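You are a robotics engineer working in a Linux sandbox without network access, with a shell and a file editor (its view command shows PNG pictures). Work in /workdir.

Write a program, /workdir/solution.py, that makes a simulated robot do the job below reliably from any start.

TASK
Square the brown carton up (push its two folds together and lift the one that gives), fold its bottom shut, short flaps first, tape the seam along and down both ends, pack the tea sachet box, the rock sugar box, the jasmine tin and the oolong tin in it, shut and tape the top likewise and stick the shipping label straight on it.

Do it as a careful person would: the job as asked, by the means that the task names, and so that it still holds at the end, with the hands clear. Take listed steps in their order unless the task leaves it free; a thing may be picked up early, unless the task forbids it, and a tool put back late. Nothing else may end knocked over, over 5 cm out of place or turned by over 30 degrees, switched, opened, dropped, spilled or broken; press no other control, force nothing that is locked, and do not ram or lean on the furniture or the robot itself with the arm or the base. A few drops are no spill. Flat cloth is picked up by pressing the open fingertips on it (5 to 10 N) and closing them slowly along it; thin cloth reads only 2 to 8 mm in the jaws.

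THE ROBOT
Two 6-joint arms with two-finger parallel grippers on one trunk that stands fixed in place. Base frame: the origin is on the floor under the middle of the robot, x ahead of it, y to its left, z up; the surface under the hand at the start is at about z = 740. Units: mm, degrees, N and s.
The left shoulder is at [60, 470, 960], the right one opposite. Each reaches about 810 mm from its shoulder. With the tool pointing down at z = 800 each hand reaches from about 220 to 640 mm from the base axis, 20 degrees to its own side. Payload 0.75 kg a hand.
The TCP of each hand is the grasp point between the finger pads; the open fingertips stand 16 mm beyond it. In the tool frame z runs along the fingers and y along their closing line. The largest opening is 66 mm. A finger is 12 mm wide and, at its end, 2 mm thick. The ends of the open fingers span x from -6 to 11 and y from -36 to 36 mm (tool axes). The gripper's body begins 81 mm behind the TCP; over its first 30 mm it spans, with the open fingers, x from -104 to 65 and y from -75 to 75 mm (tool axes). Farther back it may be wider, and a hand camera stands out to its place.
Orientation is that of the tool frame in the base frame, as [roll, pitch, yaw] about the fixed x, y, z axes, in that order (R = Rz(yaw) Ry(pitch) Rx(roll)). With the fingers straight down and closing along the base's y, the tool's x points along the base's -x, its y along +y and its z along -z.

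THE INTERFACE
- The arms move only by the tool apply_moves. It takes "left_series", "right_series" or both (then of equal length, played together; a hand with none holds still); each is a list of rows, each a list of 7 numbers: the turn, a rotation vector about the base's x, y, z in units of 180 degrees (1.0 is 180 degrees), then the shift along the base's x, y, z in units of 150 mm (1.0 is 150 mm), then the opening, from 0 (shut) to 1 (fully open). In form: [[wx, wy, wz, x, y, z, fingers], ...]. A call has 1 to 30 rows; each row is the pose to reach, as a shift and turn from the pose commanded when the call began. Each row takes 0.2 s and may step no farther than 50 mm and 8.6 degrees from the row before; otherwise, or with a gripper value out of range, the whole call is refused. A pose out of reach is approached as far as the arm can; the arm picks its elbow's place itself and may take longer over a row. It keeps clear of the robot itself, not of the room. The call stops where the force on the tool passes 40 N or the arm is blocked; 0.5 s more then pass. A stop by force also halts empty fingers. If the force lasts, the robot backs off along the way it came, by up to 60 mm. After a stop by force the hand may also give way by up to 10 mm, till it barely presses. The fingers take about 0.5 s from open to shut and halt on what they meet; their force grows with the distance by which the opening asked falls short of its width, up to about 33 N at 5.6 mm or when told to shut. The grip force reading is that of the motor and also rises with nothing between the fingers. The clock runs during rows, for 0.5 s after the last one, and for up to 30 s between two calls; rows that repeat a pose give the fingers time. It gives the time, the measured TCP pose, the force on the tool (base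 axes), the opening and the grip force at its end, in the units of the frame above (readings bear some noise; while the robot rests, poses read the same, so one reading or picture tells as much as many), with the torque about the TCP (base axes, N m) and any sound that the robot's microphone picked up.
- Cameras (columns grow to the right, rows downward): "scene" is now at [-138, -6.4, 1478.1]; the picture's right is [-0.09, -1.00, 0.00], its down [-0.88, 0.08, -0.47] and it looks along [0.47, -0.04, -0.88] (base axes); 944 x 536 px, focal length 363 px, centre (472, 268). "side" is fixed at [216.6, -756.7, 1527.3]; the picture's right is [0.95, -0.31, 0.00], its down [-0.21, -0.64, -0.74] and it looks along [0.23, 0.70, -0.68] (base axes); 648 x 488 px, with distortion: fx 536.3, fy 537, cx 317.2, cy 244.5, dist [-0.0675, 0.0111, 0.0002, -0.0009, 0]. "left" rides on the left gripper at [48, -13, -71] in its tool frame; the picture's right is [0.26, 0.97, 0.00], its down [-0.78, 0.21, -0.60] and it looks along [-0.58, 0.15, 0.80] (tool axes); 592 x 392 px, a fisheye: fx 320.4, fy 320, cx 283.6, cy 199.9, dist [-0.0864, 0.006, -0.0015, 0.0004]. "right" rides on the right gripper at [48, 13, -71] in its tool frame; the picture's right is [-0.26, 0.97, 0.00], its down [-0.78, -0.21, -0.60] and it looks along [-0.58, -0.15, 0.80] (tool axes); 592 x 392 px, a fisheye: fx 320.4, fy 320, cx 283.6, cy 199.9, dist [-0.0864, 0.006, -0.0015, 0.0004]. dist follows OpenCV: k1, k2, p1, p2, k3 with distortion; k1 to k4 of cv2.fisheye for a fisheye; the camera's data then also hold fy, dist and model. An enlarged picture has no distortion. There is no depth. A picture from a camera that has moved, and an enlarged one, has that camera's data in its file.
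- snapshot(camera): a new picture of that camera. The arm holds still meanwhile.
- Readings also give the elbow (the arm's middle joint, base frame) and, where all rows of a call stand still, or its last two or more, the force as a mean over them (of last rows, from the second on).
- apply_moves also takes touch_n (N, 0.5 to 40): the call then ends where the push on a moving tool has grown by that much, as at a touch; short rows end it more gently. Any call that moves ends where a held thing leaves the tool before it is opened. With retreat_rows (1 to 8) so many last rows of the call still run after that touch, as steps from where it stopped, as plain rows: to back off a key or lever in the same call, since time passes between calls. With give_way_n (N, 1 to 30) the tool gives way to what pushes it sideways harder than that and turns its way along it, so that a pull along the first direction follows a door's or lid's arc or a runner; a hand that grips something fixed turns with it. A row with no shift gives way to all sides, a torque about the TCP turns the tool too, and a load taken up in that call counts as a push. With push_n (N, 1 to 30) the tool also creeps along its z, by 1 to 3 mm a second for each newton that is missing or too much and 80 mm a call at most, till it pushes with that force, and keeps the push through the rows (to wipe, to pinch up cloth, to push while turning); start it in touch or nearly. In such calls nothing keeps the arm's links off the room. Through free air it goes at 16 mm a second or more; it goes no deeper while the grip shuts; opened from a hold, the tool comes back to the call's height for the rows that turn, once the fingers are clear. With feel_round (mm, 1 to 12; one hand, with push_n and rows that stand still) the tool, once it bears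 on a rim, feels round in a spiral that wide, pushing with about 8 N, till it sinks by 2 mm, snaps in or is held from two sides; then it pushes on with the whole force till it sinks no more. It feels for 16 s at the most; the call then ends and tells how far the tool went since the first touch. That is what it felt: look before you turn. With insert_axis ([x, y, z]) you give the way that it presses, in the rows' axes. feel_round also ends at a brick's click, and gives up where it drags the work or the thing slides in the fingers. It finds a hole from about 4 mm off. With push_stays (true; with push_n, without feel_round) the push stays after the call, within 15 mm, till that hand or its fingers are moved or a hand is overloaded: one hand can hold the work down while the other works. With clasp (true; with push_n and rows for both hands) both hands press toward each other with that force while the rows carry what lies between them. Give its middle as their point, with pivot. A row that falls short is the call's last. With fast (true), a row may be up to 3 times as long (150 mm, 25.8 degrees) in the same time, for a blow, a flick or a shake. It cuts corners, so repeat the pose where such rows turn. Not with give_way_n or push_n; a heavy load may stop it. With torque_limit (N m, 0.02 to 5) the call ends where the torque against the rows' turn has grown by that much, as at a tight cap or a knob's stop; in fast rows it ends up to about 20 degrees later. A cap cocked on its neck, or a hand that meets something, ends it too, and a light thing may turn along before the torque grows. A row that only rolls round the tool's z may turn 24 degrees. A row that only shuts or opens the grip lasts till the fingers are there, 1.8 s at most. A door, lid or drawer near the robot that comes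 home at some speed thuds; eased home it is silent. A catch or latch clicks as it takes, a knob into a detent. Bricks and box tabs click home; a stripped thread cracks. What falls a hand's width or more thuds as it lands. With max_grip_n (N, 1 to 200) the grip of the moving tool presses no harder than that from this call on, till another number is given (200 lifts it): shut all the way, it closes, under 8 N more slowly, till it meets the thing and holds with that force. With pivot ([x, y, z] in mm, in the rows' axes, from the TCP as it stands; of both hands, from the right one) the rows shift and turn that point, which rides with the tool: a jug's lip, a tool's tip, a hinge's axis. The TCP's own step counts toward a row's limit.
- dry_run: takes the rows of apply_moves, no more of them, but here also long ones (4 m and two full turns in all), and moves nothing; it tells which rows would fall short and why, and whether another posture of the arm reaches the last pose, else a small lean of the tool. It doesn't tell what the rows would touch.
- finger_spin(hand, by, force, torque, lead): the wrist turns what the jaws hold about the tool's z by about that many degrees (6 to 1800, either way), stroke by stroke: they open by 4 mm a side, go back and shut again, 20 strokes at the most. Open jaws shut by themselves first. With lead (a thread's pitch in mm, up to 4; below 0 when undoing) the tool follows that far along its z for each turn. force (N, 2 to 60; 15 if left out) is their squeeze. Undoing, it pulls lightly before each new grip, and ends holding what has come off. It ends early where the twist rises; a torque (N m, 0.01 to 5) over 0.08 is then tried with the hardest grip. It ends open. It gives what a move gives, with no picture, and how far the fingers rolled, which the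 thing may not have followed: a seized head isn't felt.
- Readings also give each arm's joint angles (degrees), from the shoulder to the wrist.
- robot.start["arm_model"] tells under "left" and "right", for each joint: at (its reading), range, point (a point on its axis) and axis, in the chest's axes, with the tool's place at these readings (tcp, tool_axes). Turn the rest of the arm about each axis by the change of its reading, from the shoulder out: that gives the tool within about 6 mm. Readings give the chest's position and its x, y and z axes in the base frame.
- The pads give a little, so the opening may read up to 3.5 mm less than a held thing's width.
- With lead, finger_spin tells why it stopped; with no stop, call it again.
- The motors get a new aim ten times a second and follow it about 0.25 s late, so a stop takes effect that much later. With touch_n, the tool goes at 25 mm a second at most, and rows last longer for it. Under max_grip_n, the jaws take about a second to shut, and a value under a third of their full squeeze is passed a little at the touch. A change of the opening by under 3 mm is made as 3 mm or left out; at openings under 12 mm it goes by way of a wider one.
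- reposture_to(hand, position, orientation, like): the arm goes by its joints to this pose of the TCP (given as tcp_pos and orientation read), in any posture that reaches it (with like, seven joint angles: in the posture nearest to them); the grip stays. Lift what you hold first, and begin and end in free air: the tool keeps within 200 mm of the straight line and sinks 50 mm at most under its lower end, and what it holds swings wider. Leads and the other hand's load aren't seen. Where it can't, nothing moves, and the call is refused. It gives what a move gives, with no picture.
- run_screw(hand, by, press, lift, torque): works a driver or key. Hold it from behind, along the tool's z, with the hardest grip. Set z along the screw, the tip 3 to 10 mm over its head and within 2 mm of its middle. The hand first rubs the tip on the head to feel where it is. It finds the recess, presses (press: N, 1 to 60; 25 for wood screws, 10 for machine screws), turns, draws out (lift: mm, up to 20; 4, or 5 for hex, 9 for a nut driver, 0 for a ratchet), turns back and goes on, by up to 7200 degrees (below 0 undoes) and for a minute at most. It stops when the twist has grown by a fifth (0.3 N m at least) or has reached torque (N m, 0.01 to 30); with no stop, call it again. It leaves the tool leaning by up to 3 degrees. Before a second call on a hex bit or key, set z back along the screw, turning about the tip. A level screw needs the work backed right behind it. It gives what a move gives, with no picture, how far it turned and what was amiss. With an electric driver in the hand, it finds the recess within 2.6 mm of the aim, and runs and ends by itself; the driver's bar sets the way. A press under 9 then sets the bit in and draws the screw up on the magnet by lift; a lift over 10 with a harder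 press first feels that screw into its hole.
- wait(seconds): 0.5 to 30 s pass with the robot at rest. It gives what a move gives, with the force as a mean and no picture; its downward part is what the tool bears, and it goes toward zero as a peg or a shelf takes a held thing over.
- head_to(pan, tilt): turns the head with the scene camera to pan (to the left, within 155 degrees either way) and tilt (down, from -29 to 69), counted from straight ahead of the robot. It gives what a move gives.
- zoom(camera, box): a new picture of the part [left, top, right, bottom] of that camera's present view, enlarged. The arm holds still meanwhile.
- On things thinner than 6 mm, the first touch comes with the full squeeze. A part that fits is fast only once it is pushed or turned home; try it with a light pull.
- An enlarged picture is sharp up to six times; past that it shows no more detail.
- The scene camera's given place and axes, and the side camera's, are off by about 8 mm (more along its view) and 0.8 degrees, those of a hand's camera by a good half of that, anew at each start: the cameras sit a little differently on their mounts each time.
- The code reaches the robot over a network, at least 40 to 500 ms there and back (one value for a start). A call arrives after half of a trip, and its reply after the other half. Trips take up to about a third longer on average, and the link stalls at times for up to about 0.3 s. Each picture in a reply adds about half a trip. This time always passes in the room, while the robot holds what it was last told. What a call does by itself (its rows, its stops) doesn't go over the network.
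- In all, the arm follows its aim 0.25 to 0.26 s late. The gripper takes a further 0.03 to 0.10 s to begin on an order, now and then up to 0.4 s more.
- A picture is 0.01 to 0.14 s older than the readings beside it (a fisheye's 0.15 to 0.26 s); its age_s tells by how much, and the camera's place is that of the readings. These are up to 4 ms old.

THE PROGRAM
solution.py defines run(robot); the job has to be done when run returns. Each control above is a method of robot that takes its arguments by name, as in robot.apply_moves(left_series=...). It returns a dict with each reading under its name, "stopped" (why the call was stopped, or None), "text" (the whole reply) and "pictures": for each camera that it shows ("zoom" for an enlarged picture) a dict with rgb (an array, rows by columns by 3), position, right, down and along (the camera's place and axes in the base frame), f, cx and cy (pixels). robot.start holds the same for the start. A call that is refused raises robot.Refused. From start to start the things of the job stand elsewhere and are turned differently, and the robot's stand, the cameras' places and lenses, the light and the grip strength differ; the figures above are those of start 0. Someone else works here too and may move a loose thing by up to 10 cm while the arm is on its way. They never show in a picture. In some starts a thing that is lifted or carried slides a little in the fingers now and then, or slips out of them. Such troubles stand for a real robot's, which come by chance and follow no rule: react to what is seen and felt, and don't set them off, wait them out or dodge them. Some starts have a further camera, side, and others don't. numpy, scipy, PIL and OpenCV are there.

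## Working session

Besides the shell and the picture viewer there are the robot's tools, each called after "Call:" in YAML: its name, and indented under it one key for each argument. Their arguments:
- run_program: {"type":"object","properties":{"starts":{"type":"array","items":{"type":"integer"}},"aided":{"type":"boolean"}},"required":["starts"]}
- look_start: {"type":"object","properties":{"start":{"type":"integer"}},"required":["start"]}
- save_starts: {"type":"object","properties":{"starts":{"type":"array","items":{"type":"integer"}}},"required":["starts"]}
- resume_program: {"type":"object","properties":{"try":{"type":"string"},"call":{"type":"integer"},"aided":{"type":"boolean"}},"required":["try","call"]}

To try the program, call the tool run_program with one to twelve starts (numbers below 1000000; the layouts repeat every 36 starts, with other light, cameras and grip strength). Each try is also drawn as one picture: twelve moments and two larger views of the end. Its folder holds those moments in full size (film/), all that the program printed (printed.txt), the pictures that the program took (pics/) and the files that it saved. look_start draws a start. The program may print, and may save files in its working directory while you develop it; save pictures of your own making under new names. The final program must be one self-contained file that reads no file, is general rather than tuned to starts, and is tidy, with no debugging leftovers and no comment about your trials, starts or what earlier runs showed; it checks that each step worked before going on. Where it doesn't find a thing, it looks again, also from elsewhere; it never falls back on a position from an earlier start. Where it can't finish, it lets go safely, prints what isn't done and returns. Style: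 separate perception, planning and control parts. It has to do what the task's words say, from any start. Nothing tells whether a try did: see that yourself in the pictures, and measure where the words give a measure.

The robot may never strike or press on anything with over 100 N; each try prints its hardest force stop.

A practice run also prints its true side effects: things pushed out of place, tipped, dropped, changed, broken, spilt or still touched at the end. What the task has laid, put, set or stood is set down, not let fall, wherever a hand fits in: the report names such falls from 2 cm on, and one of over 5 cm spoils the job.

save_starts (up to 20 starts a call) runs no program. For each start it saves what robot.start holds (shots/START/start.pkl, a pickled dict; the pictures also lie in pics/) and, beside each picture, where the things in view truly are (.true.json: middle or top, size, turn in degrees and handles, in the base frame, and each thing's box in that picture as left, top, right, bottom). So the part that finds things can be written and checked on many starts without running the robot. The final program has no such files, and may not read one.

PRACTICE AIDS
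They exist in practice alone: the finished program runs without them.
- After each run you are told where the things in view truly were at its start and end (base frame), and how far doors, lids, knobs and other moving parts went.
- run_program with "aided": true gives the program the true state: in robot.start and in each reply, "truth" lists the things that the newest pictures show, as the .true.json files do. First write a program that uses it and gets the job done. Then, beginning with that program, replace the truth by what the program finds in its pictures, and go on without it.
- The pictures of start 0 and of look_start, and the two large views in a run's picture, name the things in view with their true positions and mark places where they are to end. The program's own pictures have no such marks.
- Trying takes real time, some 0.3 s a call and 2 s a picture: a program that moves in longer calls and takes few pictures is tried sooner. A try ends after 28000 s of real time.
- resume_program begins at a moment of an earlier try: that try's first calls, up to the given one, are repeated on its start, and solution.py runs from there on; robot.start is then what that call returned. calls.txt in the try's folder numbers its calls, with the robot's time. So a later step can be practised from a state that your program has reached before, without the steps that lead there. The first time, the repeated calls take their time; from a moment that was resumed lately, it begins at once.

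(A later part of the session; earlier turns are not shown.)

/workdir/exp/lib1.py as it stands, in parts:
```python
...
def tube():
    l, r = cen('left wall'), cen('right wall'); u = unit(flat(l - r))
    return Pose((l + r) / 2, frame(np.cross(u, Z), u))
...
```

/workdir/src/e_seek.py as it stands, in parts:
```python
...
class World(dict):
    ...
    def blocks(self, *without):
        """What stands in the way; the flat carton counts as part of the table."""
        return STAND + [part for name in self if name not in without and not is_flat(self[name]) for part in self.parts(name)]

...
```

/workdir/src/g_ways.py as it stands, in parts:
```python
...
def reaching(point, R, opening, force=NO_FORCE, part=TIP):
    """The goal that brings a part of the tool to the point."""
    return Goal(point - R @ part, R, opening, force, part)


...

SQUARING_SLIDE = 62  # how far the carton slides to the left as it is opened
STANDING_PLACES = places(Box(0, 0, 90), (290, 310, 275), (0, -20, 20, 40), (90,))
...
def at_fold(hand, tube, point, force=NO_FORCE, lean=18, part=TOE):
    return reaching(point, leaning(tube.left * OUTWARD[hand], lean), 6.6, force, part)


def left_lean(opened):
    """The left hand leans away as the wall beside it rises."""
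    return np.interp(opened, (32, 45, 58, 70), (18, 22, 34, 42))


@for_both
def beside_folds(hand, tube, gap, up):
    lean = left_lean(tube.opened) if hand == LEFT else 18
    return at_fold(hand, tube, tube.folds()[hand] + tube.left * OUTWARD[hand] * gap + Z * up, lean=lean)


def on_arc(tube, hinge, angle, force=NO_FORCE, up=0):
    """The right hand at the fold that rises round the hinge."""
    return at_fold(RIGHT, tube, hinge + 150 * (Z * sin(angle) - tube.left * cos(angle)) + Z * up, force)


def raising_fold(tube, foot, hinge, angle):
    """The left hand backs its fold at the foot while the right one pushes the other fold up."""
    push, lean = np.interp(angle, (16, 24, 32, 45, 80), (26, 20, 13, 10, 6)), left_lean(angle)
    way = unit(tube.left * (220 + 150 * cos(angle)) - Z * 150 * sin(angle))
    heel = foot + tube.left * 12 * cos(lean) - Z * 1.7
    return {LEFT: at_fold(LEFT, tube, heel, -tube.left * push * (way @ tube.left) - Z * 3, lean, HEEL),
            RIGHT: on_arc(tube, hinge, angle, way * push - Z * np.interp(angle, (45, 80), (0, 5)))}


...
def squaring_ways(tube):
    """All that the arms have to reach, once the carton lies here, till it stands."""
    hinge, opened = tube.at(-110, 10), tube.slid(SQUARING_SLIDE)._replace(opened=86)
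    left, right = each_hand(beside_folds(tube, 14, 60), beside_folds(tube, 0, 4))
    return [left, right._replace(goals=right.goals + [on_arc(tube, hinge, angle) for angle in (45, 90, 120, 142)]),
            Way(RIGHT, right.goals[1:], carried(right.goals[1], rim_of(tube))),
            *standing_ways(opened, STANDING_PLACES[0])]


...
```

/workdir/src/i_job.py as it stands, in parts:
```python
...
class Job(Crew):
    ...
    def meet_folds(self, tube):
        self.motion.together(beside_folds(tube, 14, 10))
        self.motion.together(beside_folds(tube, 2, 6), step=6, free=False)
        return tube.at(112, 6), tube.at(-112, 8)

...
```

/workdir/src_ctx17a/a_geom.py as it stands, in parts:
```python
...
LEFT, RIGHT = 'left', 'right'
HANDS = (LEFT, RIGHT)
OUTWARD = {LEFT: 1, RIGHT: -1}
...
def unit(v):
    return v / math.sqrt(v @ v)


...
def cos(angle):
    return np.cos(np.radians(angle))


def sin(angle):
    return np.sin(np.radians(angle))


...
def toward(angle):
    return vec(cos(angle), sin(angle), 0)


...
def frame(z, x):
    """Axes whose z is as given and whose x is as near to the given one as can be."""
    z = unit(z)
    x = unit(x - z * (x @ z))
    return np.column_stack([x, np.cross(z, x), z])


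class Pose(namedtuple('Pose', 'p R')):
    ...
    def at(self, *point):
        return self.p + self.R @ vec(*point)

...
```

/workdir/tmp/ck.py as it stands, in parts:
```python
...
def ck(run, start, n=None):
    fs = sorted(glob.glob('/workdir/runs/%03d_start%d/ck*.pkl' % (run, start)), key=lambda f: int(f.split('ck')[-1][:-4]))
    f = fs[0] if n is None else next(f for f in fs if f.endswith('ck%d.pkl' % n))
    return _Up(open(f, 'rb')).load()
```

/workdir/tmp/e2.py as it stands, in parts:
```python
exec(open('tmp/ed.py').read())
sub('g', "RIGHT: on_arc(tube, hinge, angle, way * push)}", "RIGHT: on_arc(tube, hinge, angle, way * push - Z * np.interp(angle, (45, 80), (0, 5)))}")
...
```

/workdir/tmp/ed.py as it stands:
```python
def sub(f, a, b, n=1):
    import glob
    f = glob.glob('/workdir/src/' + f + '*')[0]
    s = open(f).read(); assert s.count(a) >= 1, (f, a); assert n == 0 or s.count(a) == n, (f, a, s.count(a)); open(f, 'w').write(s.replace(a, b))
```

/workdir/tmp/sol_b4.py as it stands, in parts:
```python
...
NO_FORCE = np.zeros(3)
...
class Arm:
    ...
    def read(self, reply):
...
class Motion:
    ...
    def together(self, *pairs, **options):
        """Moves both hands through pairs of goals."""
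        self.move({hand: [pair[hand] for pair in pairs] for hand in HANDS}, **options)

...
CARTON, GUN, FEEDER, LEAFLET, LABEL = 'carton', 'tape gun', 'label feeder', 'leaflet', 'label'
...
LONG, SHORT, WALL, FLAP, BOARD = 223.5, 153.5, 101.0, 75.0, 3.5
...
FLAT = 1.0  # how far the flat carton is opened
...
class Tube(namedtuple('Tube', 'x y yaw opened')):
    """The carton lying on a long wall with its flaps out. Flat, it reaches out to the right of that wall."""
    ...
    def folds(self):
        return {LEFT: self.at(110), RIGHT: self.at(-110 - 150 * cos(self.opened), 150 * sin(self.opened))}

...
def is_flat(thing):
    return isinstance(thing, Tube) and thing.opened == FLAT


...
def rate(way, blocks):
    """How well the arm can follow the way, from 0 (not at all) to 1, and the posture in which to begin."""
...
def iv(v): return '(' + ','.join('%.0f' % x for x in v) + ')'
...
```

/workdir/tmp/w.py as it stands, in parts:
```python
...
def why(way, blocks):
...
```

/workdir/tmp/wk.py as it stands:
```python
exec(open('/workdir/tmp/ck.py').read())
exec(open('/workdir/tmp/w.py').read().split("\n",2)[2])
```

```bash
cd /workdir; cat > tmp/e3.py <<'E'
exec(open('tmp/ed.py').read())
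sub('g', '''@for_both
def beside_folds(hand, tube, gap, up):
    lean = left_lean(tube.opened) if hand == LEFT else 18
    return at_fold(hand, tube, tube.folds()[hand] + tube.left * OUTWARD[hand] * gap + Z * up, lean=lean)


def on_arc(tube, hinge, angle, force=NO_FORCE, up=0):
    """The right hand at the fold that rises round the hinge."""
    return at_fold(RIGHT, tube, hinge + 150 * (Z * sin(angle) - tube.left * cos(angle)) + Z * up, force)
''', '''def at_right_fold(tube, fold, angle, force=NO_FORCE):
    """The fingertips in the flat carton's fold; if the carton stood ajar to begin with, the fingers are astride that."""
    if is_flat(tube):
        return at_fold(RIGHT, tube, fold, force, np.interp(angle, (92, 112), (18, 5)))
    opening, pitch = 30, np.interp(angle, (90, 135), (45, 66))
    depth, slope = opening * cos(pitch) - BOARD, max(angle, pitch)
    lower = fold + tube.left * (depth * cos(slope) - BOARD) / sin(slope) - Z * depth
    R = frame(tube.left * cos(pitch) - Z * sin(pitch), toward(tube.yaw) * FORK_SIDE)
    return reaching(lower + (tube.left * sin(pitch) + Z * cos(pitch)) * opening / 2, R, opening, force)


def beside_folds(tube, gap, up):
    left, right = (tube.folds()[hand] + tube.left * OUTWARD[hand] * gap + Z * up for hand in HANDS)
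    return {LEFT: at_fold(LEFT, tube, left, lean=left_lean(tube.opened)), RIGHT: at_right_fold(tube, right, tube.opened)}


def on_arc(tube, hinge, angle, force=NO_FORCE, up=0):
    """The right hand at the fold that rises round the hinge."""
    return at_right_fold(tube, hinge + 150 * (Z * sin(angle) - tube.left * cos(angle)) + Z * up, angle, force)
''')
sub('g', "SQUARING_SLIDE = 62", "FORK_SIDE = 1\nSQUARING_SLIDE = 62")
sub('g', "    way = unit(tube.left * (220 + 150 * cos(angle))", "    push = push if is_flat(tube) else 5\n    way = unit(tube.left * (220 + 150 * cos(angle))")
sub('g', "[on_arc(tube, hinge, angle) for angle in (45, 90, 120, 142)]", "[on_arc(tube, hinge, angle) for angle in (60, 90, 120, 142)]")
sub('i', "        self.motion.together(beside_folds(tube, 2, 6), step=6, free=False)\n        return tube.at(112, 6), tube.at(-112, 8)", "        self.motion.together(beside_folds(tube, 2, 5), step=6, free=False)\n        return tube.at(112, 5), tube.at(-108, 6)")
E
python3 tmp/e3.py; grep -n "^HANDS\|^LEFT" src/a_geom.py; cat > tmp/t9.py <<'E'
exec(open('tmp/wk.py').read())
J=ck(103,9,171)[0]; W=J.world
for FORK_SIDE in (1,-1):
  for t in (Tube(360,66,0,31),Tube(360,0,0,22),Tube(375,30,0,54),Tube(375,-20,10,54),Tube(395,30,-15,40)):
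    W[CARTON]=t; b=W.blocks(CARTON)
    print(FORK_SIDE,iv(t),[round(float(rate(w,b)[0]),2) for w in squaring_ways(t)], why(squaring_ways(t)[1],b))
for t in (Tube(360,20,0,FLAT),Tube(375,0,0,FLAT),Tube(375,70,0,FLAT),Tube(395,45,-20,FLAT)):
    print(iv(t),[round(float(rate(w,b)[0]),2) for w in squaring_ways(t)], why(squaring_ways(t)[1],b))
E
OMP_NUM_THREADS=1 python3 tmp/t9.py
```

```text
24:LEFT, RIGHT = 'left', 'right'
25:HANDS = (LEFT, RIGHT)
1 (360,66,0,31) [1.0, 1.0, 1.0, 0.47, 0.47] r: room 9 gap 27@3/19 blk8
1 (360,0,0,22) [1.0, 0.12, 0.12, 0.47, 0.47] r: room 13 gap -2@3/20 blk8
1 (375,30,0,54) [1.0, 1.0, 1.0, 0.47, 0.47] r: room 11 gap 60@3/16 blk8
1 (375,-20,10,54) [1.0, 1.0, 1.0, 0.47, 0.47] r: room 17 gap 52@3/16 blk7
1 (395,30,-15,40) [1.0, 0.61, 1.0, 0.0, 0.47] r: room 5 gap 63@3/18 blk8
-1 (360,66,0,31) [1.0, 1.0, 1.0, 0.47, 0.47] r: room 18 gap 24@3/19 blk8
-1 (360,0,0,22) [1.0, 0.0, 0.0, 0.47, 0.47] r: room 19 gap -8@3/20 blk8
-1 (375,30,0,54) [1.0, 1.0, 1.0, 0.47, 0.47] r: room 20 gap 60@3/16 blk8
-1 (375,-20,10,54) [1.0, 1.0, 1.0, 0.47, 0.47] r: room 25 gap 52@3/16 blk7
-1 (395,30,-15,40) [1.0, 1.0, 1.0, 0.0, 0.47] r: room 12 gap 56@3/18 blk8
(360,20,0,1) [1.0, 0.8, 0.8, 0.47, 0.47] r: room 14 gap 9@3/24 blk8
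(375,0,0,1) [1.0, 0.0, 0.0, 0.47, 0.47] r: room 15 gap -7@3/24 blk7
(375,70,0,1) [1.0, 0.0, 0.96, 0.47, 0.47] r: no track
(395,45,-20,1) [1.0, 0.0, 0.84, 0.0, 0.47] r: no track
```

```bash
cd /workdir && wc -l src/*.py && grep -n "FORK_SIDE" -r src && cat tmp/t9.py
```

```text
   202 src/a_geom.py
   275 src/b_control.py
   155 src/c_camera.py
   144 src/d_shapes.py
   154 src/e_fit.py
   268 src/e_seek.py
   156 src/f_room.py
   656 src/g_ways.py
   164 src/h_crew.py
   752 src/i_job.py
   174 src/z_dev.py
  3100 total
src/g_ways.py:189:FORK_SIDE = 1
src/g_ways.py:243:    R = frame(tube.left * cos(pitch) - Z * sin(pitch), toward(tube.yaw) * FORK_SIDE)
exec(open('tmp/wk.py').read())
J=ck(103,9,171)[0]; W=J.world
for FORK_SIDE in (1,-1):
  for t in (Tube(360,66,0,31),Tube(360,0,0,22),Tube(375,30,0,54),Tube(375,-20,10,54),Tube(395,30,-15,40)):
    W[CARTON]=t; b=W.blocks(CARTON)
    print(FORK_SIDE,iv(t),[round(float(rate(w,b)[0]),2) for w in squaring_ways(t)], why(squaring_ways(t)[1],b))
for t in (Tube(360,20,0,FLAT),Tube(375,0,0,FLAT),Tube(375,70,0,FLAT),Tube(395,45,-20,FLAT)):
    print(iv(t),[round(float(rate(w,b)[0]),2) for w in squaring_ways(t)], why(squaring_ways(t)[1],b))
```

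```bash
cd /workdir && cat src/g_ways.py
```

```text
# ======================================================================================
# Planning: the hands' goals for each handling
# ======================================================================================

def reaching(point, R, opening, force=NO_FORCE, part=TIP):
    """The goal that brings a part of the tool to the point."""
    return Goal(point - R @ part, R, opening, force, part)


def leaning(out, lean):
    """The axes of a hand that points down, with its camera toward out, and that leans that way."""
    return frame(-Z * cos(lean) - out * sin(lean), out)


def raised(goal, by):
    return goal._replace(p=goal.p + Z * by)


def backed(goal, by):
    return goal._replace(p=goal.p - goal.R[:, 2] * by)


def holding(thing, held, opening=0):
    """The goal at which a thing that is held like this, in the tool's axes, has the given pose."""
    R = thing.R @ held.R.T
    return Goal(thing.p - R @ held.p, R, opening)


def in_tool(goal, thing):
    return Pose(goal.p, goal.R).inverse().place(thing)


def for_both(goal_of):
    """Turns a function that gives one hand's goal into one that gives the pair of goals."""
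    return lambda *values, **named: {hand: goal_of(hand, *values, **named) for hand in HANDS}


def shifts(start, end, count=8, pivot=0):
    """The carton at the stations of a move to the end's place and heading; it turns about a point pivot to its left."""
    first, last = (vec(carton.x, carton.y, 0) + toward(carton.yaw + 90) * pivot for carton in (start, end))
    stations = []
    for share in np.linspace(0, 1, count + 1):
        yaw = start.yaw + wrap(end.yaw - start.yaw) * share
        x, y, _ = first + (last - first) * share - toward(yaw + 90) * pivot
        stations.append(start._replace(x=x, y=y, yaw=yaw))
    return stations


def stands_at(carton, place, within):
    return max(np.hypot(carton.x - place.x, carton.y - place.y), 3 * abs(wrap(carton.yaw - place.yaw))) < within


def places(carton, xs, ys, yaws):
    """The carton at all these places and headings, the nearest to the first ones first."""
    found = sorted(itertools.product(xs, ys, yaws), key=lambda v: np.linalg.norm((vec(*v) - (xs[0], ys[0], yaws[0])) * (1, 1, 3)))
    return [carton._replace(x=x, y=y, yaw=yaw) for x, y, yaw in found]


def safe_places(world, carton, spots):
    """Those of the places that are well on the table, or else the ones that are most so."""
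    found = places(carton, *spots)
    least = min(max(map(world.footing, found)) - 5, 0)
    return [place for place in found if world.footing(place) >= least]


# ---- The goods

def height_of(good):
    return np.ptp(good.corners()[:, 2])


def grasps(good, leans):
    """How one of the goods lies in the tool when it is taken from above, for each lean."""
    if good.round and abs(good.R[2, 2]) > 0.9:
        lines = [toward(angle) for angle in (0, 90, 45, 135, 22, 112, 67, 157)]
    else:
        lines = [axis for axis, half in zip(good.R.T, good.half) if abs(axis[2]) < 0.1 and half < 30]
    tip = good.p + Z * (height_of(good) / 2 - 20)
    return [in_tool(reaching(tip, leaning(np.cross(line, Z) * sign, lean), 0), good)
            for lean in leans for line in lines for sign in (1, -1)]


def width_in(held):
    return 2 * held.half[0] if held.round and abs(held.R[1, 2]) < 0.5 else 2 * np.abs(held.R[1]) @ held.half


def picking(hand, good, held):
    grasp = holding(good, held, FULL_OPENING)
    return Way(hand, [raised(grasp, 62), grasp])


def carrying(hand, good, held, target):
    start, end = holding(good, held, FULL_OPENING), holding(target, held, FULL_OPENING)
    return Way(hand, [raised(start, 62), start, raised(start, 62), raised(end, 62), end])


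def left_reach(good):
    return np.linalg.norm(flat(good.p - shoulder(LEFT)))


def is_stowed(good, crowding, slack=0):
    """Whether one of the goods is handy for the left hand, and no farther than crowding in the way of the work."""
    x, y, z = good.corners().T + vec(crowding, crowding, 0)[:, None] + vec(slack, slack, 0)[:, None]
    return (z.max() < TABLE + 60 and z.min() < TABLE + 4 and y.min() > 195 and not ((x < 415) & (y < 350)).any()
            and x.min() - crowding > 215 and 200 - slack < left_reach(good) < 555 + slack)


def settings(world, name, xs, ys, best):
    """One of the goods lying flat at these places, those nearest to the best one first."""
    good = world[name]
    attitude = good.R if height_of(good) < 60 else np.eye(3)
    for x, y in sorted(itertools.product(xs, ys), key=lambda spot: np.linalg.norm(vec(*spot) - best)):
        for turn in sorted(range(-150, 181, 30), key=abs):
            yield resting(GOODS[name], attitude, x, y, turn, world.floor(vec(x, y, TABLE)))


def has_room(world, name, target, gap=30):
    corners, others = target.corners(), world.blocks(name)
    return (min(map(world.inland, corners[::2])) > 22 and stacked(others).distance(corners).min() > gap
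            and target.distance(np.vstack([part.corners() for part in others])).min() > gap
            and len({world.floor(corner) for corner in corners[::2]}) == 1)


def removals(world, name, crowding):
    """The hands, grasps and places with which one of the goods can be stowed, or else handed over to the left."""
    good, blocks = world[name], world.blocks(name)
    helds = grasps(good, (6, -6, 16, -16, 26, -26, 36, -36, 46, -46) if height_of(good) < 60 else (45, -45))
    slots = filter(lambda target: is_stowed(target, crowding),
                   settings(world, name, range(260, 620, 15), range(165, 620, 15), (420, 400)))
    handy = filter(lambda target: left_reach(target) < 545,
                   settings(world, name, range(275, 440, 25), range(-20, 90, 25), (375, 30)))
    for hand, targets in ((LEFT, slots), (RIGHT, handy)):
        usable = list(itertools.islice((held for held in helds if rate(picking(hand, good, held), blocks)[0] > 0.5), 6))
        if usable:
            for target in itertools.islice((target for target in targets if has_room(world, name, target)), 150):
                yield from ((hand, held, target) for held in usable if holding(target, held).R[2, 2] < -0.6)
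            return


def dragging(hand, points, lean):
    """Fingertips that come down on the first of the points and pass the others; the hand leans toward its shoulder."""
    goals = [reaching(point, leaning(unit(flat(shoulder(hand) - point)), lean), 20, part=HEEL) for point in points]
    return Way(hand, [raised(goals[0], 50), *goals])


def pulling(good, shift, lean):
    spot = good.p - unit(shift) * 11 + Z * height_of(good) / 2
    return dragging(LEFT, np.linspace(spot, spot + shift, 4), lean)


def pulls(world, name):
    """The shifts and leans with which the left hand can draw one of the goods nearer that lies too far out."""
    good = world[name]
    if left_reach(good) < 555:
        return
    for length, swerve in itertools.product((max(left_reach(good) - 555, 40), 60, 35), (0, 20, -20, 40, -40, 55, -55)):
        shift = rot(Z, swerve) @ unit(flat(shoulder(LEFT) - good.p)) * length / cos(swerve)
        if all(has_room(world, name, good._replace(p=good.p + shift * share), 12) for share in (0.25, 0.5, 0.75, 1)):
            yield from ((shift, lean) for lean in (30, 40, 50))


# Where each of the goods is set in (along, across), the side of the hand's camera, the hand's lean,
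# and how far along it is then shoved, as the hand only fits into the middle of the carton.
Berth = namedtuple('Berth', 'along across side lean shoved')
BERTHS = {TEA: Berth(-26, 0, -1, 6, -48), SUGAR: Berth(26, 0, -1, 6, 53),
          JASMINE: Berth(-5, -31, -1, -6, 0), OOLONG: Berth(5, 31, 1, -6, 0)}


def setting_in(box, held, berth):
    R = leaning(box.across * berth.side, berth.lean)
    good = Pose(np.zeros(3), R).place(held)
    goal = Goal(at_height(box.at(berth.along, berth.across), FLOOR + height_of(good) / 2 + 2) - good.p, R, 0)
    return [goal._replace(p=box.at(28, 25, 120)), raised(goal, 115), raised(goal, 50), goal]


def shoving(box, end):
    """Closed fingers go down behind one of the goods, lean as they push it toward an end, and come out."""
    way = np.sign(end)
    stations = (-20, 60, 0), (-20, 22, 0), (0, 20, 15), (abs(end), 20, 22), (abs(end) - 12, 24, 16), (0, 62, 0), (0, 112, 0)
    return [reaching(at_height(box.at(along * way), FLOOR + up),
                     frame(box.along * way * tan(lean) + box.across * tan(8) - Z, -box.across), 6)
            for along, up, lean in stations]


# ---- The lying carton

FORK_SIDE = 1
SQUARING_SLIDE = 62  # how far the carton slides to the left as it is opened
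STANDING_PLACES = places(Box(0, 0, 90), (290, 310, 275), (0, -20, 20, 40), (90,))


def rim_of(tube):
    """Small balls round the flat carton."""
    sides = [(x, z) for x in np.linspace(-185, 185, 9) for z in np.linspace(-125, 125, 7) if abs(x) > 180 or abs(z) > 120]
    return vec(*[(*tube.pose().at(x, 0, z), 4) for x, z in sides])


def rim_gap(tube, blocks):
    return stacked(blocks).distance(rim_of(tube)[:, :3]).min()


def carried(goal, balls):
    """Balls in the axes of the tool at this goal."""
    return np.column_stack([(balls[:, :3] - goal.p) @ goal.R, balls[:, 3]])


def drags(world, place):
    """Ever shorter parts of the flat carton's way to the place: where it gets to, and the ways of both hands."""
    tube, blocks = world[CARTON], world.blocks()
    spots = [vec(x, BOARD, z) for x in (-150, -105, -50, 0, 50, 105, 150) for z in (-100, -50, 0, 50, 100)]
    for count in (13, 9, 6, 4):
        stations = shifts(tube, place, 12, -75)[:count]
        middles, ways = vec(*[station.pose().p for station in stations]), []
        for hand in HANDS:
            paths = [vec(*[station.pose().at(*spot) for station in stations]) for spot in spots]
            paths = [path for path in paths
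                     if ((path - middles)[:, 1] * OUTWARD[hand]).min() > 95 and min(map(world.inland, path)) > 5]
            paths.sort(key=lambda path: np.linalg.norm(path.mean(axis=0) - vec(360, 120 * OUTWARD[hand] - 40, TABLE)))
            options = (dragging(hand, path, lean) for lean in (22, 35, 8) for path in paths[:8])
            ways += itertools.islice((way for way in options if rate(way, blocks)[0] > 0.6), 1)
        if len(ways) == 2 and min(rim_gap(station, blocks) for station in stations) > min(rim_gap(tube, blocks), 0) - 8:
            yield stations[-1], ways


def at_fold(hand, tube, point, force=NO_FORCE, lean=18, part=TOE):
    return reaching(point, leaning(tube.left * OUTWARD[hand], lean), 6.6, force, part)


def left_lean(opened):
    """The left hand leans away as the wall beside it rises."""
    return np.interp(opened, (32, 45, 58, 70), (18, 22, 34, 42))


def at_right_fold(tube, fold, angle, force=NO_FORCE):
    """The fingertips in the flat carton's fold; if the carton stood ajar to begin with, the fingers are astride that."""
    if is_flat(tube):
        return at_fold(RIGHT, tube, fold, force, np.interp(angle, (92, 112), (18, 5)))
    opening, pitch = 30, np.interp(angle, (90, 135), (45, 66))
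    depth, slope = opening * cos(pitch) - BOARD, max(angle, pitch)
    lower = fold + tube.left * (depth * cos(slope) - BOARD) / sin(slope) - Z * depth
    R = frame(tube.left * cos(pitch) - Z * sin(pitch), toward(tube.yaw) * FORK_SIDE)
    return reaching(lower + (tube.left * sin(pitch) + Z * cos(pitch)) * opening / 2, R, opening, force)


def beside_folds(tube, gap, up):
    left, right = (tube.folds()[hand] + tube.left * OUTWARD[hand] * gap + Z * up for hand in HANDS)
    return {LEFT: at_fold(LEFT, tube, left, lean=left_lean(tube.opened)), RIGHT: at_right_fold(tube, right, tube.opened)}


def on_arc(tube, hinge, angle, force=NO_FORCE, up=0):
    """The right hand at the fold that rises round the hinge."""
    return at_right_fold(tube, hinge + 150 * (Z * sin(angle) - tube.left * cos(angle)) + Z * up, angle, force)


def raising_fold(tube, foot, hinge, angle):
    """The left hand backs its fold at the foot while the right one pushes the other fold up."""
    push, lean = np.interp(angle, (16, 24, 32, 45, 80), (26, 20, 13, 10, 6)), left_lean(angle)
    push = push if is_flat(tube) else 5
    way = unit(tube.left * (220 + 150 * cos(angle)) - Z * 150 * sin(angle))
    heel = foot + tube.left * 12 * cos(lean) - Z * 1.7
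    return {LEFT: at_fold(LEFT, tube, heel, -tube.left * push * (way @ tube.left) - Z * 3, lean, HEEL),
            RIGHT: on_arc(tube, hinge, angle, way * push - Z * np.interp(angle, (45, 80), (0, 5)))}


def bending_on(tube, hinge, angle):
    """The right hand alone at the raised fold. It presses down, so that the carton doesn't slide from under it."""
    down = np.interp(angle, (92, 105, 120), (12, 9, 4))
    return on_arc(tube, hinge, angle, (tube.left * cos(angle) - Z * sin(angle)) * 7 - Z * down + tube.left * 2 * (angle < 100))


def squaring_ways(tube):
    """All that the arms have to reach, once the carton lies here, till it stands."""
    hinge, opened = tube.at(-110, 10), tube.slid(SQUARING_SLIDE)._replace(opened=86)
    left, right = each_hand(beside_folds(tube, 14, 60), beside_folds(tube, 0, 4))
    return [left, right._replace(goals=right.goals + [on_arc(tube, hinge, angle) for angle in (60, 90, 120, 142)]),
            Way(RIGHT, right.goals[1:], carried(right.goals[1], rim_of(tube))),
            *standing_ways(opened, STANDING_PLACES[0])]


def nudging(tube, by):
    """The open left hand pushes the opened carton to the right by the foot of its wall."""
    lean = np.interp(tube.opened, (55, 85), (12, 55))
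    up = 5 + lean / 6
    return Way(LEFT, [at_fold(LEFT, tube, tube.at(*spot), lean=lean)._replace(opening=60)
                      for spot in ((140, 70), (128, up), (111 - by, up), (135 - by, 20), (160 - by, 90))])


@for_both
def pinching_ends(hand, pose, opening, back=0, up=0):
    """The fingers round a bottom short flap of the carton that has this pose."""
    R = pose.R @ frame(Z * cos(44) - Y * sin(44), -Y)
    return Goal(pose.at(110 * OUTWARD[hand], 20, -103 - back) + Z * up, R, opening)


def standing_up(tube, box):
    """The carton's poses from lying to standing on its top flaps."""
    start, end = tube.pose(), Pose(vec(box.x, box.y, TABLE + 125), frame(-Z, box.along))
    turn = turn_of(end.R @ start.R.T)
    return [start, *[Pose(at_height(start.p + (end.p - start.p) * f, TABLE + 12 + 78 * cos(90 * f) + 125 * sin(90 * f)),
                          turned_by(turn * f) @ start.R) for f in np.linspace(0, 1, 11)], end]


def standing_ways(tube, box):
    poses = standing_up(tube, box)
    return each_hand(pinching_ends(poses[0], 50, 68, 110), pinching_ends(poses[0], 50, 68, 8),
                     *[pinching_ends(pose, 0) for pose in poses], pinching_ends(poses[-1], 40, up=48))


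# ---- The standing carton

def pinching_flap(flap, way, lean, box, opening, back=0):
    """The fingers round an upright flap."""
    crease, side = box.creases()[flap]
    return Goal(crease + 53 * rot(side, box.flaps[flap]) @ Z + Z * back, leaning(side * way, lean), opening)


def is_splayed(box, hand):
    return box.long_flap(hand) < -33


def steadying(box, opening, back=0):
    """The right hand round the corner of its splayed long flap."""
    crease, point = (box.on_long_flap(RIGHT, box.near, reach, along=-85) for reach in (0, 54))
    return backed(Goal(point, frame(unit(crease - point) * cos(35) + box.along * sin(35), box.along), opening), back)


BY_BOTH_ENDS = {LEFT: partial(pinching_flap, 0, -1, 0), RIGHT: partial(pinching_flap, 1, 1, 16)}


def flap_grips(box):
    """The hands that may lead the open carton, each with its grip. Held by both short flaps, it stays square."""
    if is_splayed(box, RIGHT):
        return [{RIGHT: steadying}]
    upright = np.abs(box.flaps) < 25
    return [BY_BOTH_ENDS] * all(upright[:2]) + [{HANDS[flap % 2]: partial(pinching_flap, flap, way, 0)}
                                               for flap in (1, 0, 3, 2) for way in (1, -1) if upright[flap]]


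def leading_ways(start, end, grips):
    """From over the flaps to their grip, along with the carton, and away. Two hands lift it, one lets it slide."""
    lift = 11 if len(grips) > 1 else 3
    return [Way(hand, [grip(start, 40, 75), grip(start, 40), *[raised(grip(box, 0), lift) for box in shifts(start, end)],
                       grip(end, 0), grip(end, 30, 65)]) for hand, grip in grips.items()]


@for_both
def at_short_flap(hand, box, inward, up, lean=8):
    """Closed fingertips inward of a short flap's crease and above it; the hands lean away from each other."""
    out = box.along * OUTWARD[hand]
    z = box.across * tan(25) - out * tan(lean) - Z
    return reaching(box.at(0, 28, up - 6) + out * (111 - inward), frame(z, np.cross(box.along, z)), 6)


# The stations of the fingers that fold the short flaps: from outside, and as deep as the goods or the walls allow.
SHORT_START = (-45, 120), (-35, 55)
SHORT_FOLD = (0, 55), (25, 50), (42, 30), (42, 5), (40, -16)
SHORT_OVERBEND = (32, -25, 6), (22, -36, 1), (10, -39, -4)
SHORT_LEAVE = (38, -14), (40, 40), (25, 120)


def short_flap_ways(box):
    deep = SHORT_OVERBEND if box.rim == ON_FLAPS else ()
    return each_hand(*[at_short_flap(box, *station) for station in (*SHORT_START, *SHORT_FOLD, *deep, *SHORT_LEAVE)])


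def at_long_flap(hand, box, angle, off=4, force=0, lean=38, skew=0, reach=58, along=0):
    """Closed fingertips off a long flap that is folded in by angle."""
    inward = rot(Z, skew) @ box.across * -OUTWARD[hand]
    return reaching(box.on_long_flap(hand, angle, reach, off, along), frame(inward * sin(lean) - Z * cos(lean), box.along),
                    6, -Z * force)


@for_both
def at_long_flaps(hand, box, angle, off=4, reach=58):
    return at_long_flap(hand, box, angle, off, skew=18 * (hand == LEFT), reach=reach)


LEAVING_FLAP = (70, 4), (45, 8), (20, 20), (20, 60)  # angle and distance of a finger that lets a long flap spring back
RAIL = vec(17, 0, -73)


def long_flap_ways(box):
    return each_hand(at_long_flaps(box, 0, 40, reach=110), at_long_flaps(box, 0, 25), at_long_flaps(box, 45), at_long_flaps(box, 100))


def railing(box, up, force=0, back=0):
    """The rail of the right hand lies along the seam, where it holds both short flaps down."""
    lean = np.interp(up, (15, 110), (57, 76))
    R = frame(box.across * sin(lean) - Z * cos(lean), -Z)
    return backed(reaching(box.at(0, -19, up - 2), R, 6, -Z * force, RAIL), back)


def far_flap(box, angle, off=4, force=0):
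    return at_long_flap(LEFT, box, angle, off - 2, force, lean=50)


def near_flap(box, angle, off=4, force=0):
    return at_long_flap(RIGHT, box, angle, off - 2, force, lean=42, skew=28)


def shutting_ways(box):
    return [Way(LEFT, [raised(far_flap(box, box.far, 45), 80), far_flap(box, box.far, 32), far_flap(box, 0), far_flap(box, 90)]),
            Way(RIGHT, [railing(box, 120), railing(box, 15), railing(box, 3), railing(box, 50, back=35), railing(box, 80, back=110)]),
            Way(RIGHT, [raised(near_flap(box, box.near, 50), 60), near_flap(box, box.near, 35), near_flap(box, 0), near_flap(box, 90)])]


def splaying(hand, box, out, up):
    side = box.across * OUTWARD[hand]
    return reaching(box.at(15 * OUTWARD[hand], 0, up - 2) + side * out, frame(-Z, -side), FULL_OPENING, part=TOE)


def splaying_way(hand, box):
    """The hand bends its long flap out from inside. If that is out already, it holds the light carton back by its wall."""
    inward = max(box.long_flap(hand) - 8, 0)
    out, up = 60 - 75 * sin(inward), 75 * cos(inward) - 20
    arc = [(75 + 55 * sin(angle), 55 * cos(angle)) for angle in (35, 60, 80, 100)]
    bending = (out, 115), (out, up), (62, 55), *arc, (122, 10), (100, 50), (95, 110)
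    backing = (58, 115), (58, -10), (72, -10), *[(80, -10)] * 5, (64, -10), (70, 110)
    return Way(hand, [splaying(hand, box, *station) for station in (backing if is_splayed(box, hand) else bending)])


def splaying_ways(box):
    return [splaying_way(hand, box) for hand in HANDS]


def packing_ways(box):
    tin = in_tool(Goal(Z * 17, DOWN), resting(GOODS[JASMINE], np.eye(3), 0, 0, 0, -21))
    return [Way(RIGHT, [steadying(box, 50, 76), steadying(box, 0)]),
            *[Way(LEFT, setting_in(box, tin, berth)) for berth in BERTHS.values()]]


PRESSING_FLAPS = (45, FULL_OPENING, 0), (32, 64, 5), (15, 56, 12), (0, 52, 12)


def astride(box, up, opening=FULL_OPENING, force=0):
    """The left hand with a finger on each long flap."""
    return reaching(box.at(75, 0, up), leaning(box.along, 15), opening, -Z * force)


@for_both
def clasping(hand, box, gap=0, force=0, up=0):
    """Hands that point down and hold the shut carton between its ends."""
    out, tilt = box.along * OUTWARD[hand], {LEFT: 15, RIGHT: -22}[hand]
    return reaching(box.at(0, 0, up - 32) + out * (113.5 + gap), rot(box.along, tilt) @ leaning(out, 12), 52, -out * force, TOE)


def sliding_ways(start, end):
    pairs = clasping(start, 14, up=70), clasping(start, 14), *map(clasping, shifts(start, end)), clasping(end, 30, up=70)
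    return [way._replace(wary=True) for way in each_hand(*pairs)]


@for_both
def flipping(hand, box, angle, gap=0, force=0, up=0):
    """Level hands, rolled by angle, that hold the carton between its ends."""
    out = box.along * OUTWARD[hand]
    return reaching(at_height(box.at(), TABLE + 90 + up) + out * (113.5 + gap), frame(-out, rot(box.along, angle) @ Z),
                    60, -out * force)


def turning_over(start, end, force):
    return [flipping(box, angle, 0, force, 15 + 75 * min(1, 2 * cos(angle)))
            for box, angle in zip(shifts(start, end, 18), np.linspace(90, -90, 19))]


def flipping_ways(start, end):
    return each_hand(flipping(start, 90, 60, up=150), flipping(start, 90, 25), *turning_over(start, end, 0),
                     flipping(end, -90, 25), flipping(end, -90, 60, up=150))


# ---- The tape gun

GUN_GRASP = Pose(vec(-54, -17.8, -4), frame(-Z, X))  # the tool in the gun's axes
GUN_HELD = GUN_GRASP.inverse()


def at_handle(gun, lean, opening):
    return Goal(gun.at(*GUN_GRASP.p), rot(gun.R[:, 0], lean) @ gun.R @ GUN_GRASP.R, opening)


def raising(gun, held, lean, spin, drag):
    """Goals that raise the gun from lying to hanging, while its nose bears it and is dragged back."""
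    ahead = gun.R[:, 0]
    start, bearing = rot(ahead, lean) @ gun.R, rot(Z, spin) @ ahead
    turn = turn_of(frame(np.cross(bearing, Z), bearing * cos(80) - Z * sin(80)) @ start.T)
    goals = []
    for share in np.linspace(0, 1, 11):
        R = turned_by(turn * share) @ start
        tilt = np.degrees(np.arccos(R[2, 2]))
        nose = gun.at(*GUN_NOSE) - ahead * drag * share + Z * (12 * sin(tilt) + 2 * max(0, tilt - 66))
        goals.append(holding(Pose(nose - R @ GUN_NOSE, R), held))
    return goals + [raised(goals[-1], 60)]


def fetching(gun, lean, spin):
    grasp = at_handle(gun, lean, 50)
    return Way(RIGHT, [raised(backed(grasp, 50), 60), backed(grasp, 50), grasp, *raising(gun, GUN_HELD, lean, spin, 100)[1:]],
               bend=-1)


FETCHES = list(itertools.product((10, 16, 6), (-45, -25, -65)))
GUN_RETURNS = list(itertools.product((1, 0.66, 0.33), (0, 20, -20), (0, 25, -25, 45, -45), (1, -1)))


def returning(gun, home, share, lean, pitch, roll):
    """The handle is taken from above and led a share of the way to the gun's home, while its nose slides along."""
    held = Pose(vec(-85, -17.8, 0), rot(X, lean) @ rot(Y, pitch) @ frame(-Z, X * roll)).inverse()
    turn = wrap(heading(home.R[:, 0]) - heading(gun.R[:, 0]))
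    goals = [holding(Pose(gun.p + (home.p - gun.p) * part, rot(Z, turn * part) @ gun.R), held, 44)
             for part in np.linspace(0, share, 7)]
    return Way(RIGHT, [raised(goals[0], 70), goals[0], *[raised(goal, 6)._replace(opening=0) for goal in goals],
                       goals[-1]._replace(opening=0), raised(goals[-1], 70)])


def eased(held, share):
    """The gun thought of as having turned in the hand by only this share; its roller stays where it is."""
    R = turned_by(turn_of(held.R @ GUN_HELD.R.T) * share) @ GUN_HELD.R
    return Pose(held.at(*GUN_ROLLER) - R @ GUN_ROLLER, R)


def gun_balls(held):
    return cover(placed(held, GUN_PARTS))


def rolling(box, held, along, up, angle):
    """The gun's roller in the seam's plane; angle is that of its handle over the way that it runs."""
    R = frame(-box.across, -box.along * cos(angle) - Z * sin(angle)) @ held.R.T
    return reaching(box.at(along, 0, up), R, 0, part=held.at(*GUN_ROLLER))


# The stations of the tape's run, as rolling takes them.
AT_END = 125.5
SLANTS = 150, 142, 134, 125  # at the first end; the flatter the gun lies, the less it twists in the grip
ABOVE_END = -170, 80, 110
FIRST_HALF = [(along, 12, 90) for along in (-90, -78, -60, -40)]
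SECOND_HALF = *[(along, 12, 70) for along in (-15, 15, 50, 80)], (100, 12, 65)
OFF_EDGE = (116, 19, 50), (134, 12, 35), (137, -4, 22), (135, -20, 22)
CUTS = [(AT_END, -44, angle) for angle in (34, 42, 48, 54, 60)]
AFTER_END = (150, -55, 50), (170, 60, 65), (100, 120, 70)


def before_end(slant):
    return (-150, -40, slant), (-135, -42, slant)


def up_end(slant):
    return [(-AT_END, up, slant) for up in (-42, -31, -19)]


def roller_drop(slant, sunk):
    """A hand that seems to have sunk into the end has had the gun twisted in its grip. The roller is so much lower."""
    out, up, _ = rot(Z, slant - 180) @ (GUN_ROLLER - GUN_GRASP.p)
    return 3 + 1.85 * max(sunk, 0) * abs(out / up)


def over_edge(slant):
    return (-128, 12, (slant + 118) / 2), (-116, 23, 108), (-92, 22, 90)


def down_end(box):
    """On a low carton, the handle has to rise as the roller goes down, to clear the robot's stand."""
    return [(AT_END, up, np.interp(box.rim + up, (780, 826, 860), (36, 22, 14))) for up in (-16, -26, -37, -48)]


def beside_tape(box, up, force=0):
    """The left hand holds the carton down by its far flap."""
    return at_long_flap(LEFT, box, 90, up + 2, force, reach=22, along=-10)


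def from_edge(box):
    return *FIRST_HALF, *SECOND_HALF, *OFF_EDGE, *down_end(box), CUTS[-2], *AFTER_END[:2]


def taping_ways(box, slant, held=GUN_HELD):
    stations = ABOVE_END, *before_end(slant), (-AT_END, -5, slant), *over_edge(slant), *from_edge(box)
    return [Way(RIGHT, [rolling(box, held, *station) for station in stations], gun_balls(held), -1, wary=True),
            Way(LEFT, [astride(box, 110), astride(box, 0), astride(box, 45), beside_tape(box, 50), beside_tape(box, 0)])]


def wishes_for(*works):
    """What a place should have room for: these works and the taping that follows them, or else the works alone."""
    tapings = [partial(taping_ways, slant=slant) for slant in SLANTS[1:3]]
    return [lambda box, each=each: [way for work in each for way in work(box)]
            for each in (*[(taping, *works) for taping in tapings], works)]


BOTTOM_WISHES = wishes_for(short_flap_ways, long_flap_ways)
TOP_WISHES = wishes_for(shutting_ways, short_flap_ways)
TAPING_WISHES = [partial(taping_ways, slant=slant) for slant in SLANTS[2:]]


def viewing_end(box, pitch, turn, roll):
    """The right hand's camera looks at the end that is turned away from the head."""
    way = rot(Z, turn) @ box.along * cos(pitch) - Z * sin(pitch)
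    return reaching(box.at(-LONG / 2, 0, -25), frame(way, rot(way, roll) @ Z), FULL_OPENING, part=vec(-45, 0, 130))


# ---- The label

LABEL_ACROSS = -36  # the label's place beside the seam
LAYING = (-21, 75), (-21, 56), (-27, 42), (-33, 28), (-38, 14), (-40, 6)  # the fingertips, along and up
LEAVING_LABEL = (-55, 8), (-75, 12), (-130, 60)
DABS = (-25, 0), (-48, 22), (-48, -22), (0, -22), (45, -22), (45, 22), (0, 22)
LABEL_GRIPS = [(roll, skew) for skew in (-35, -50, -20, -62, 0, 20) for roll in (1, -1)]


def at_label(point, ahead, grip, opening):
    """The fingers round the end of a label that points ahead; the grip tells the hand's roll and how it is swung."""
    roll, skew = grip
    return reaching(point, frame(ahead * cos(28) - Z * sin(28), np.cross(Z, ahead) * roll) @ rot(Y, skew * roll), opening)


def at_feeder(feeder, grip, inward, up, opening):
    """The fingertips inward of the label's free end and above it."""
    return at_label(feeder.at(inward - LABEL_HALF[0], 0, LABEL_HEIGHT + up), feeder.R[:, 0], grip, opening)


def laying(box, grip, along, up, opening=0):
    return at_label(box.at(along, LABEL_ACROSS, up), box.along, grip, opening)


def peeling_way(world, grip, *carton):
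    stations = (-40, 60), (-25, 3), (13, -1), (0, 60), (-20, 130)
    return Way(RIGHT, [at_feeder(world[FEEDER], grip, *station, 30) for station in stations],
               blocks=[*world.blocks(FEEDER, CARTON), *carton])


def laying_way(box, grip):
    return Way(RIGHT, [laying(box, grip, *station) for station in ((-21, 130), *LAYING, *LEAVING_LABEL)])


def label_on(box, along=-40, up=0, sag=0):
    """The label on the carton, or over it and sagging from fingertips at that station."""
    ahead = box.along * cos(sag) - Z * sin(sag)
    return Block(box.at(along, LABEL_ACROSS, up) + ahead * 45, frame(np.cross(box.across, ahead), ahead), LABEL_HALF, 'white')


def offset_against(box, wanted, found):
    """Where the carton has to be thought of, so that a label that is held askew comes to lie as wanted."""
    turn = wrap(heading(wanted.R[:, 1]) - heading(found.R[:, 1]))
    x, y, _ = wanted.p + rot(Z, turn) @ (box.at() - found.p)
    return box._replace(x=x, y=y, yaw=box.yaw + turn)


def dabbing(box, along, across, up, force=0):
    return reaching(box.at(along, LABEL_ACROSS + across, up), frame(-box.along * sin(20) - Z * cos(20), box.across),
                    14, -Z * force)


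def dabbing_way(box):
    return Way(LEFT, [dabbing(box, 40, 0, 100), dabbing(box, 40, 0, 0), dabbing(box, -50, 0, 0)])


def labelling_ways(world, grip, box):
    return [peeling_way(world, grip, *box.blocks()), laying_way(box, grip), dabbing_way(box)]
```

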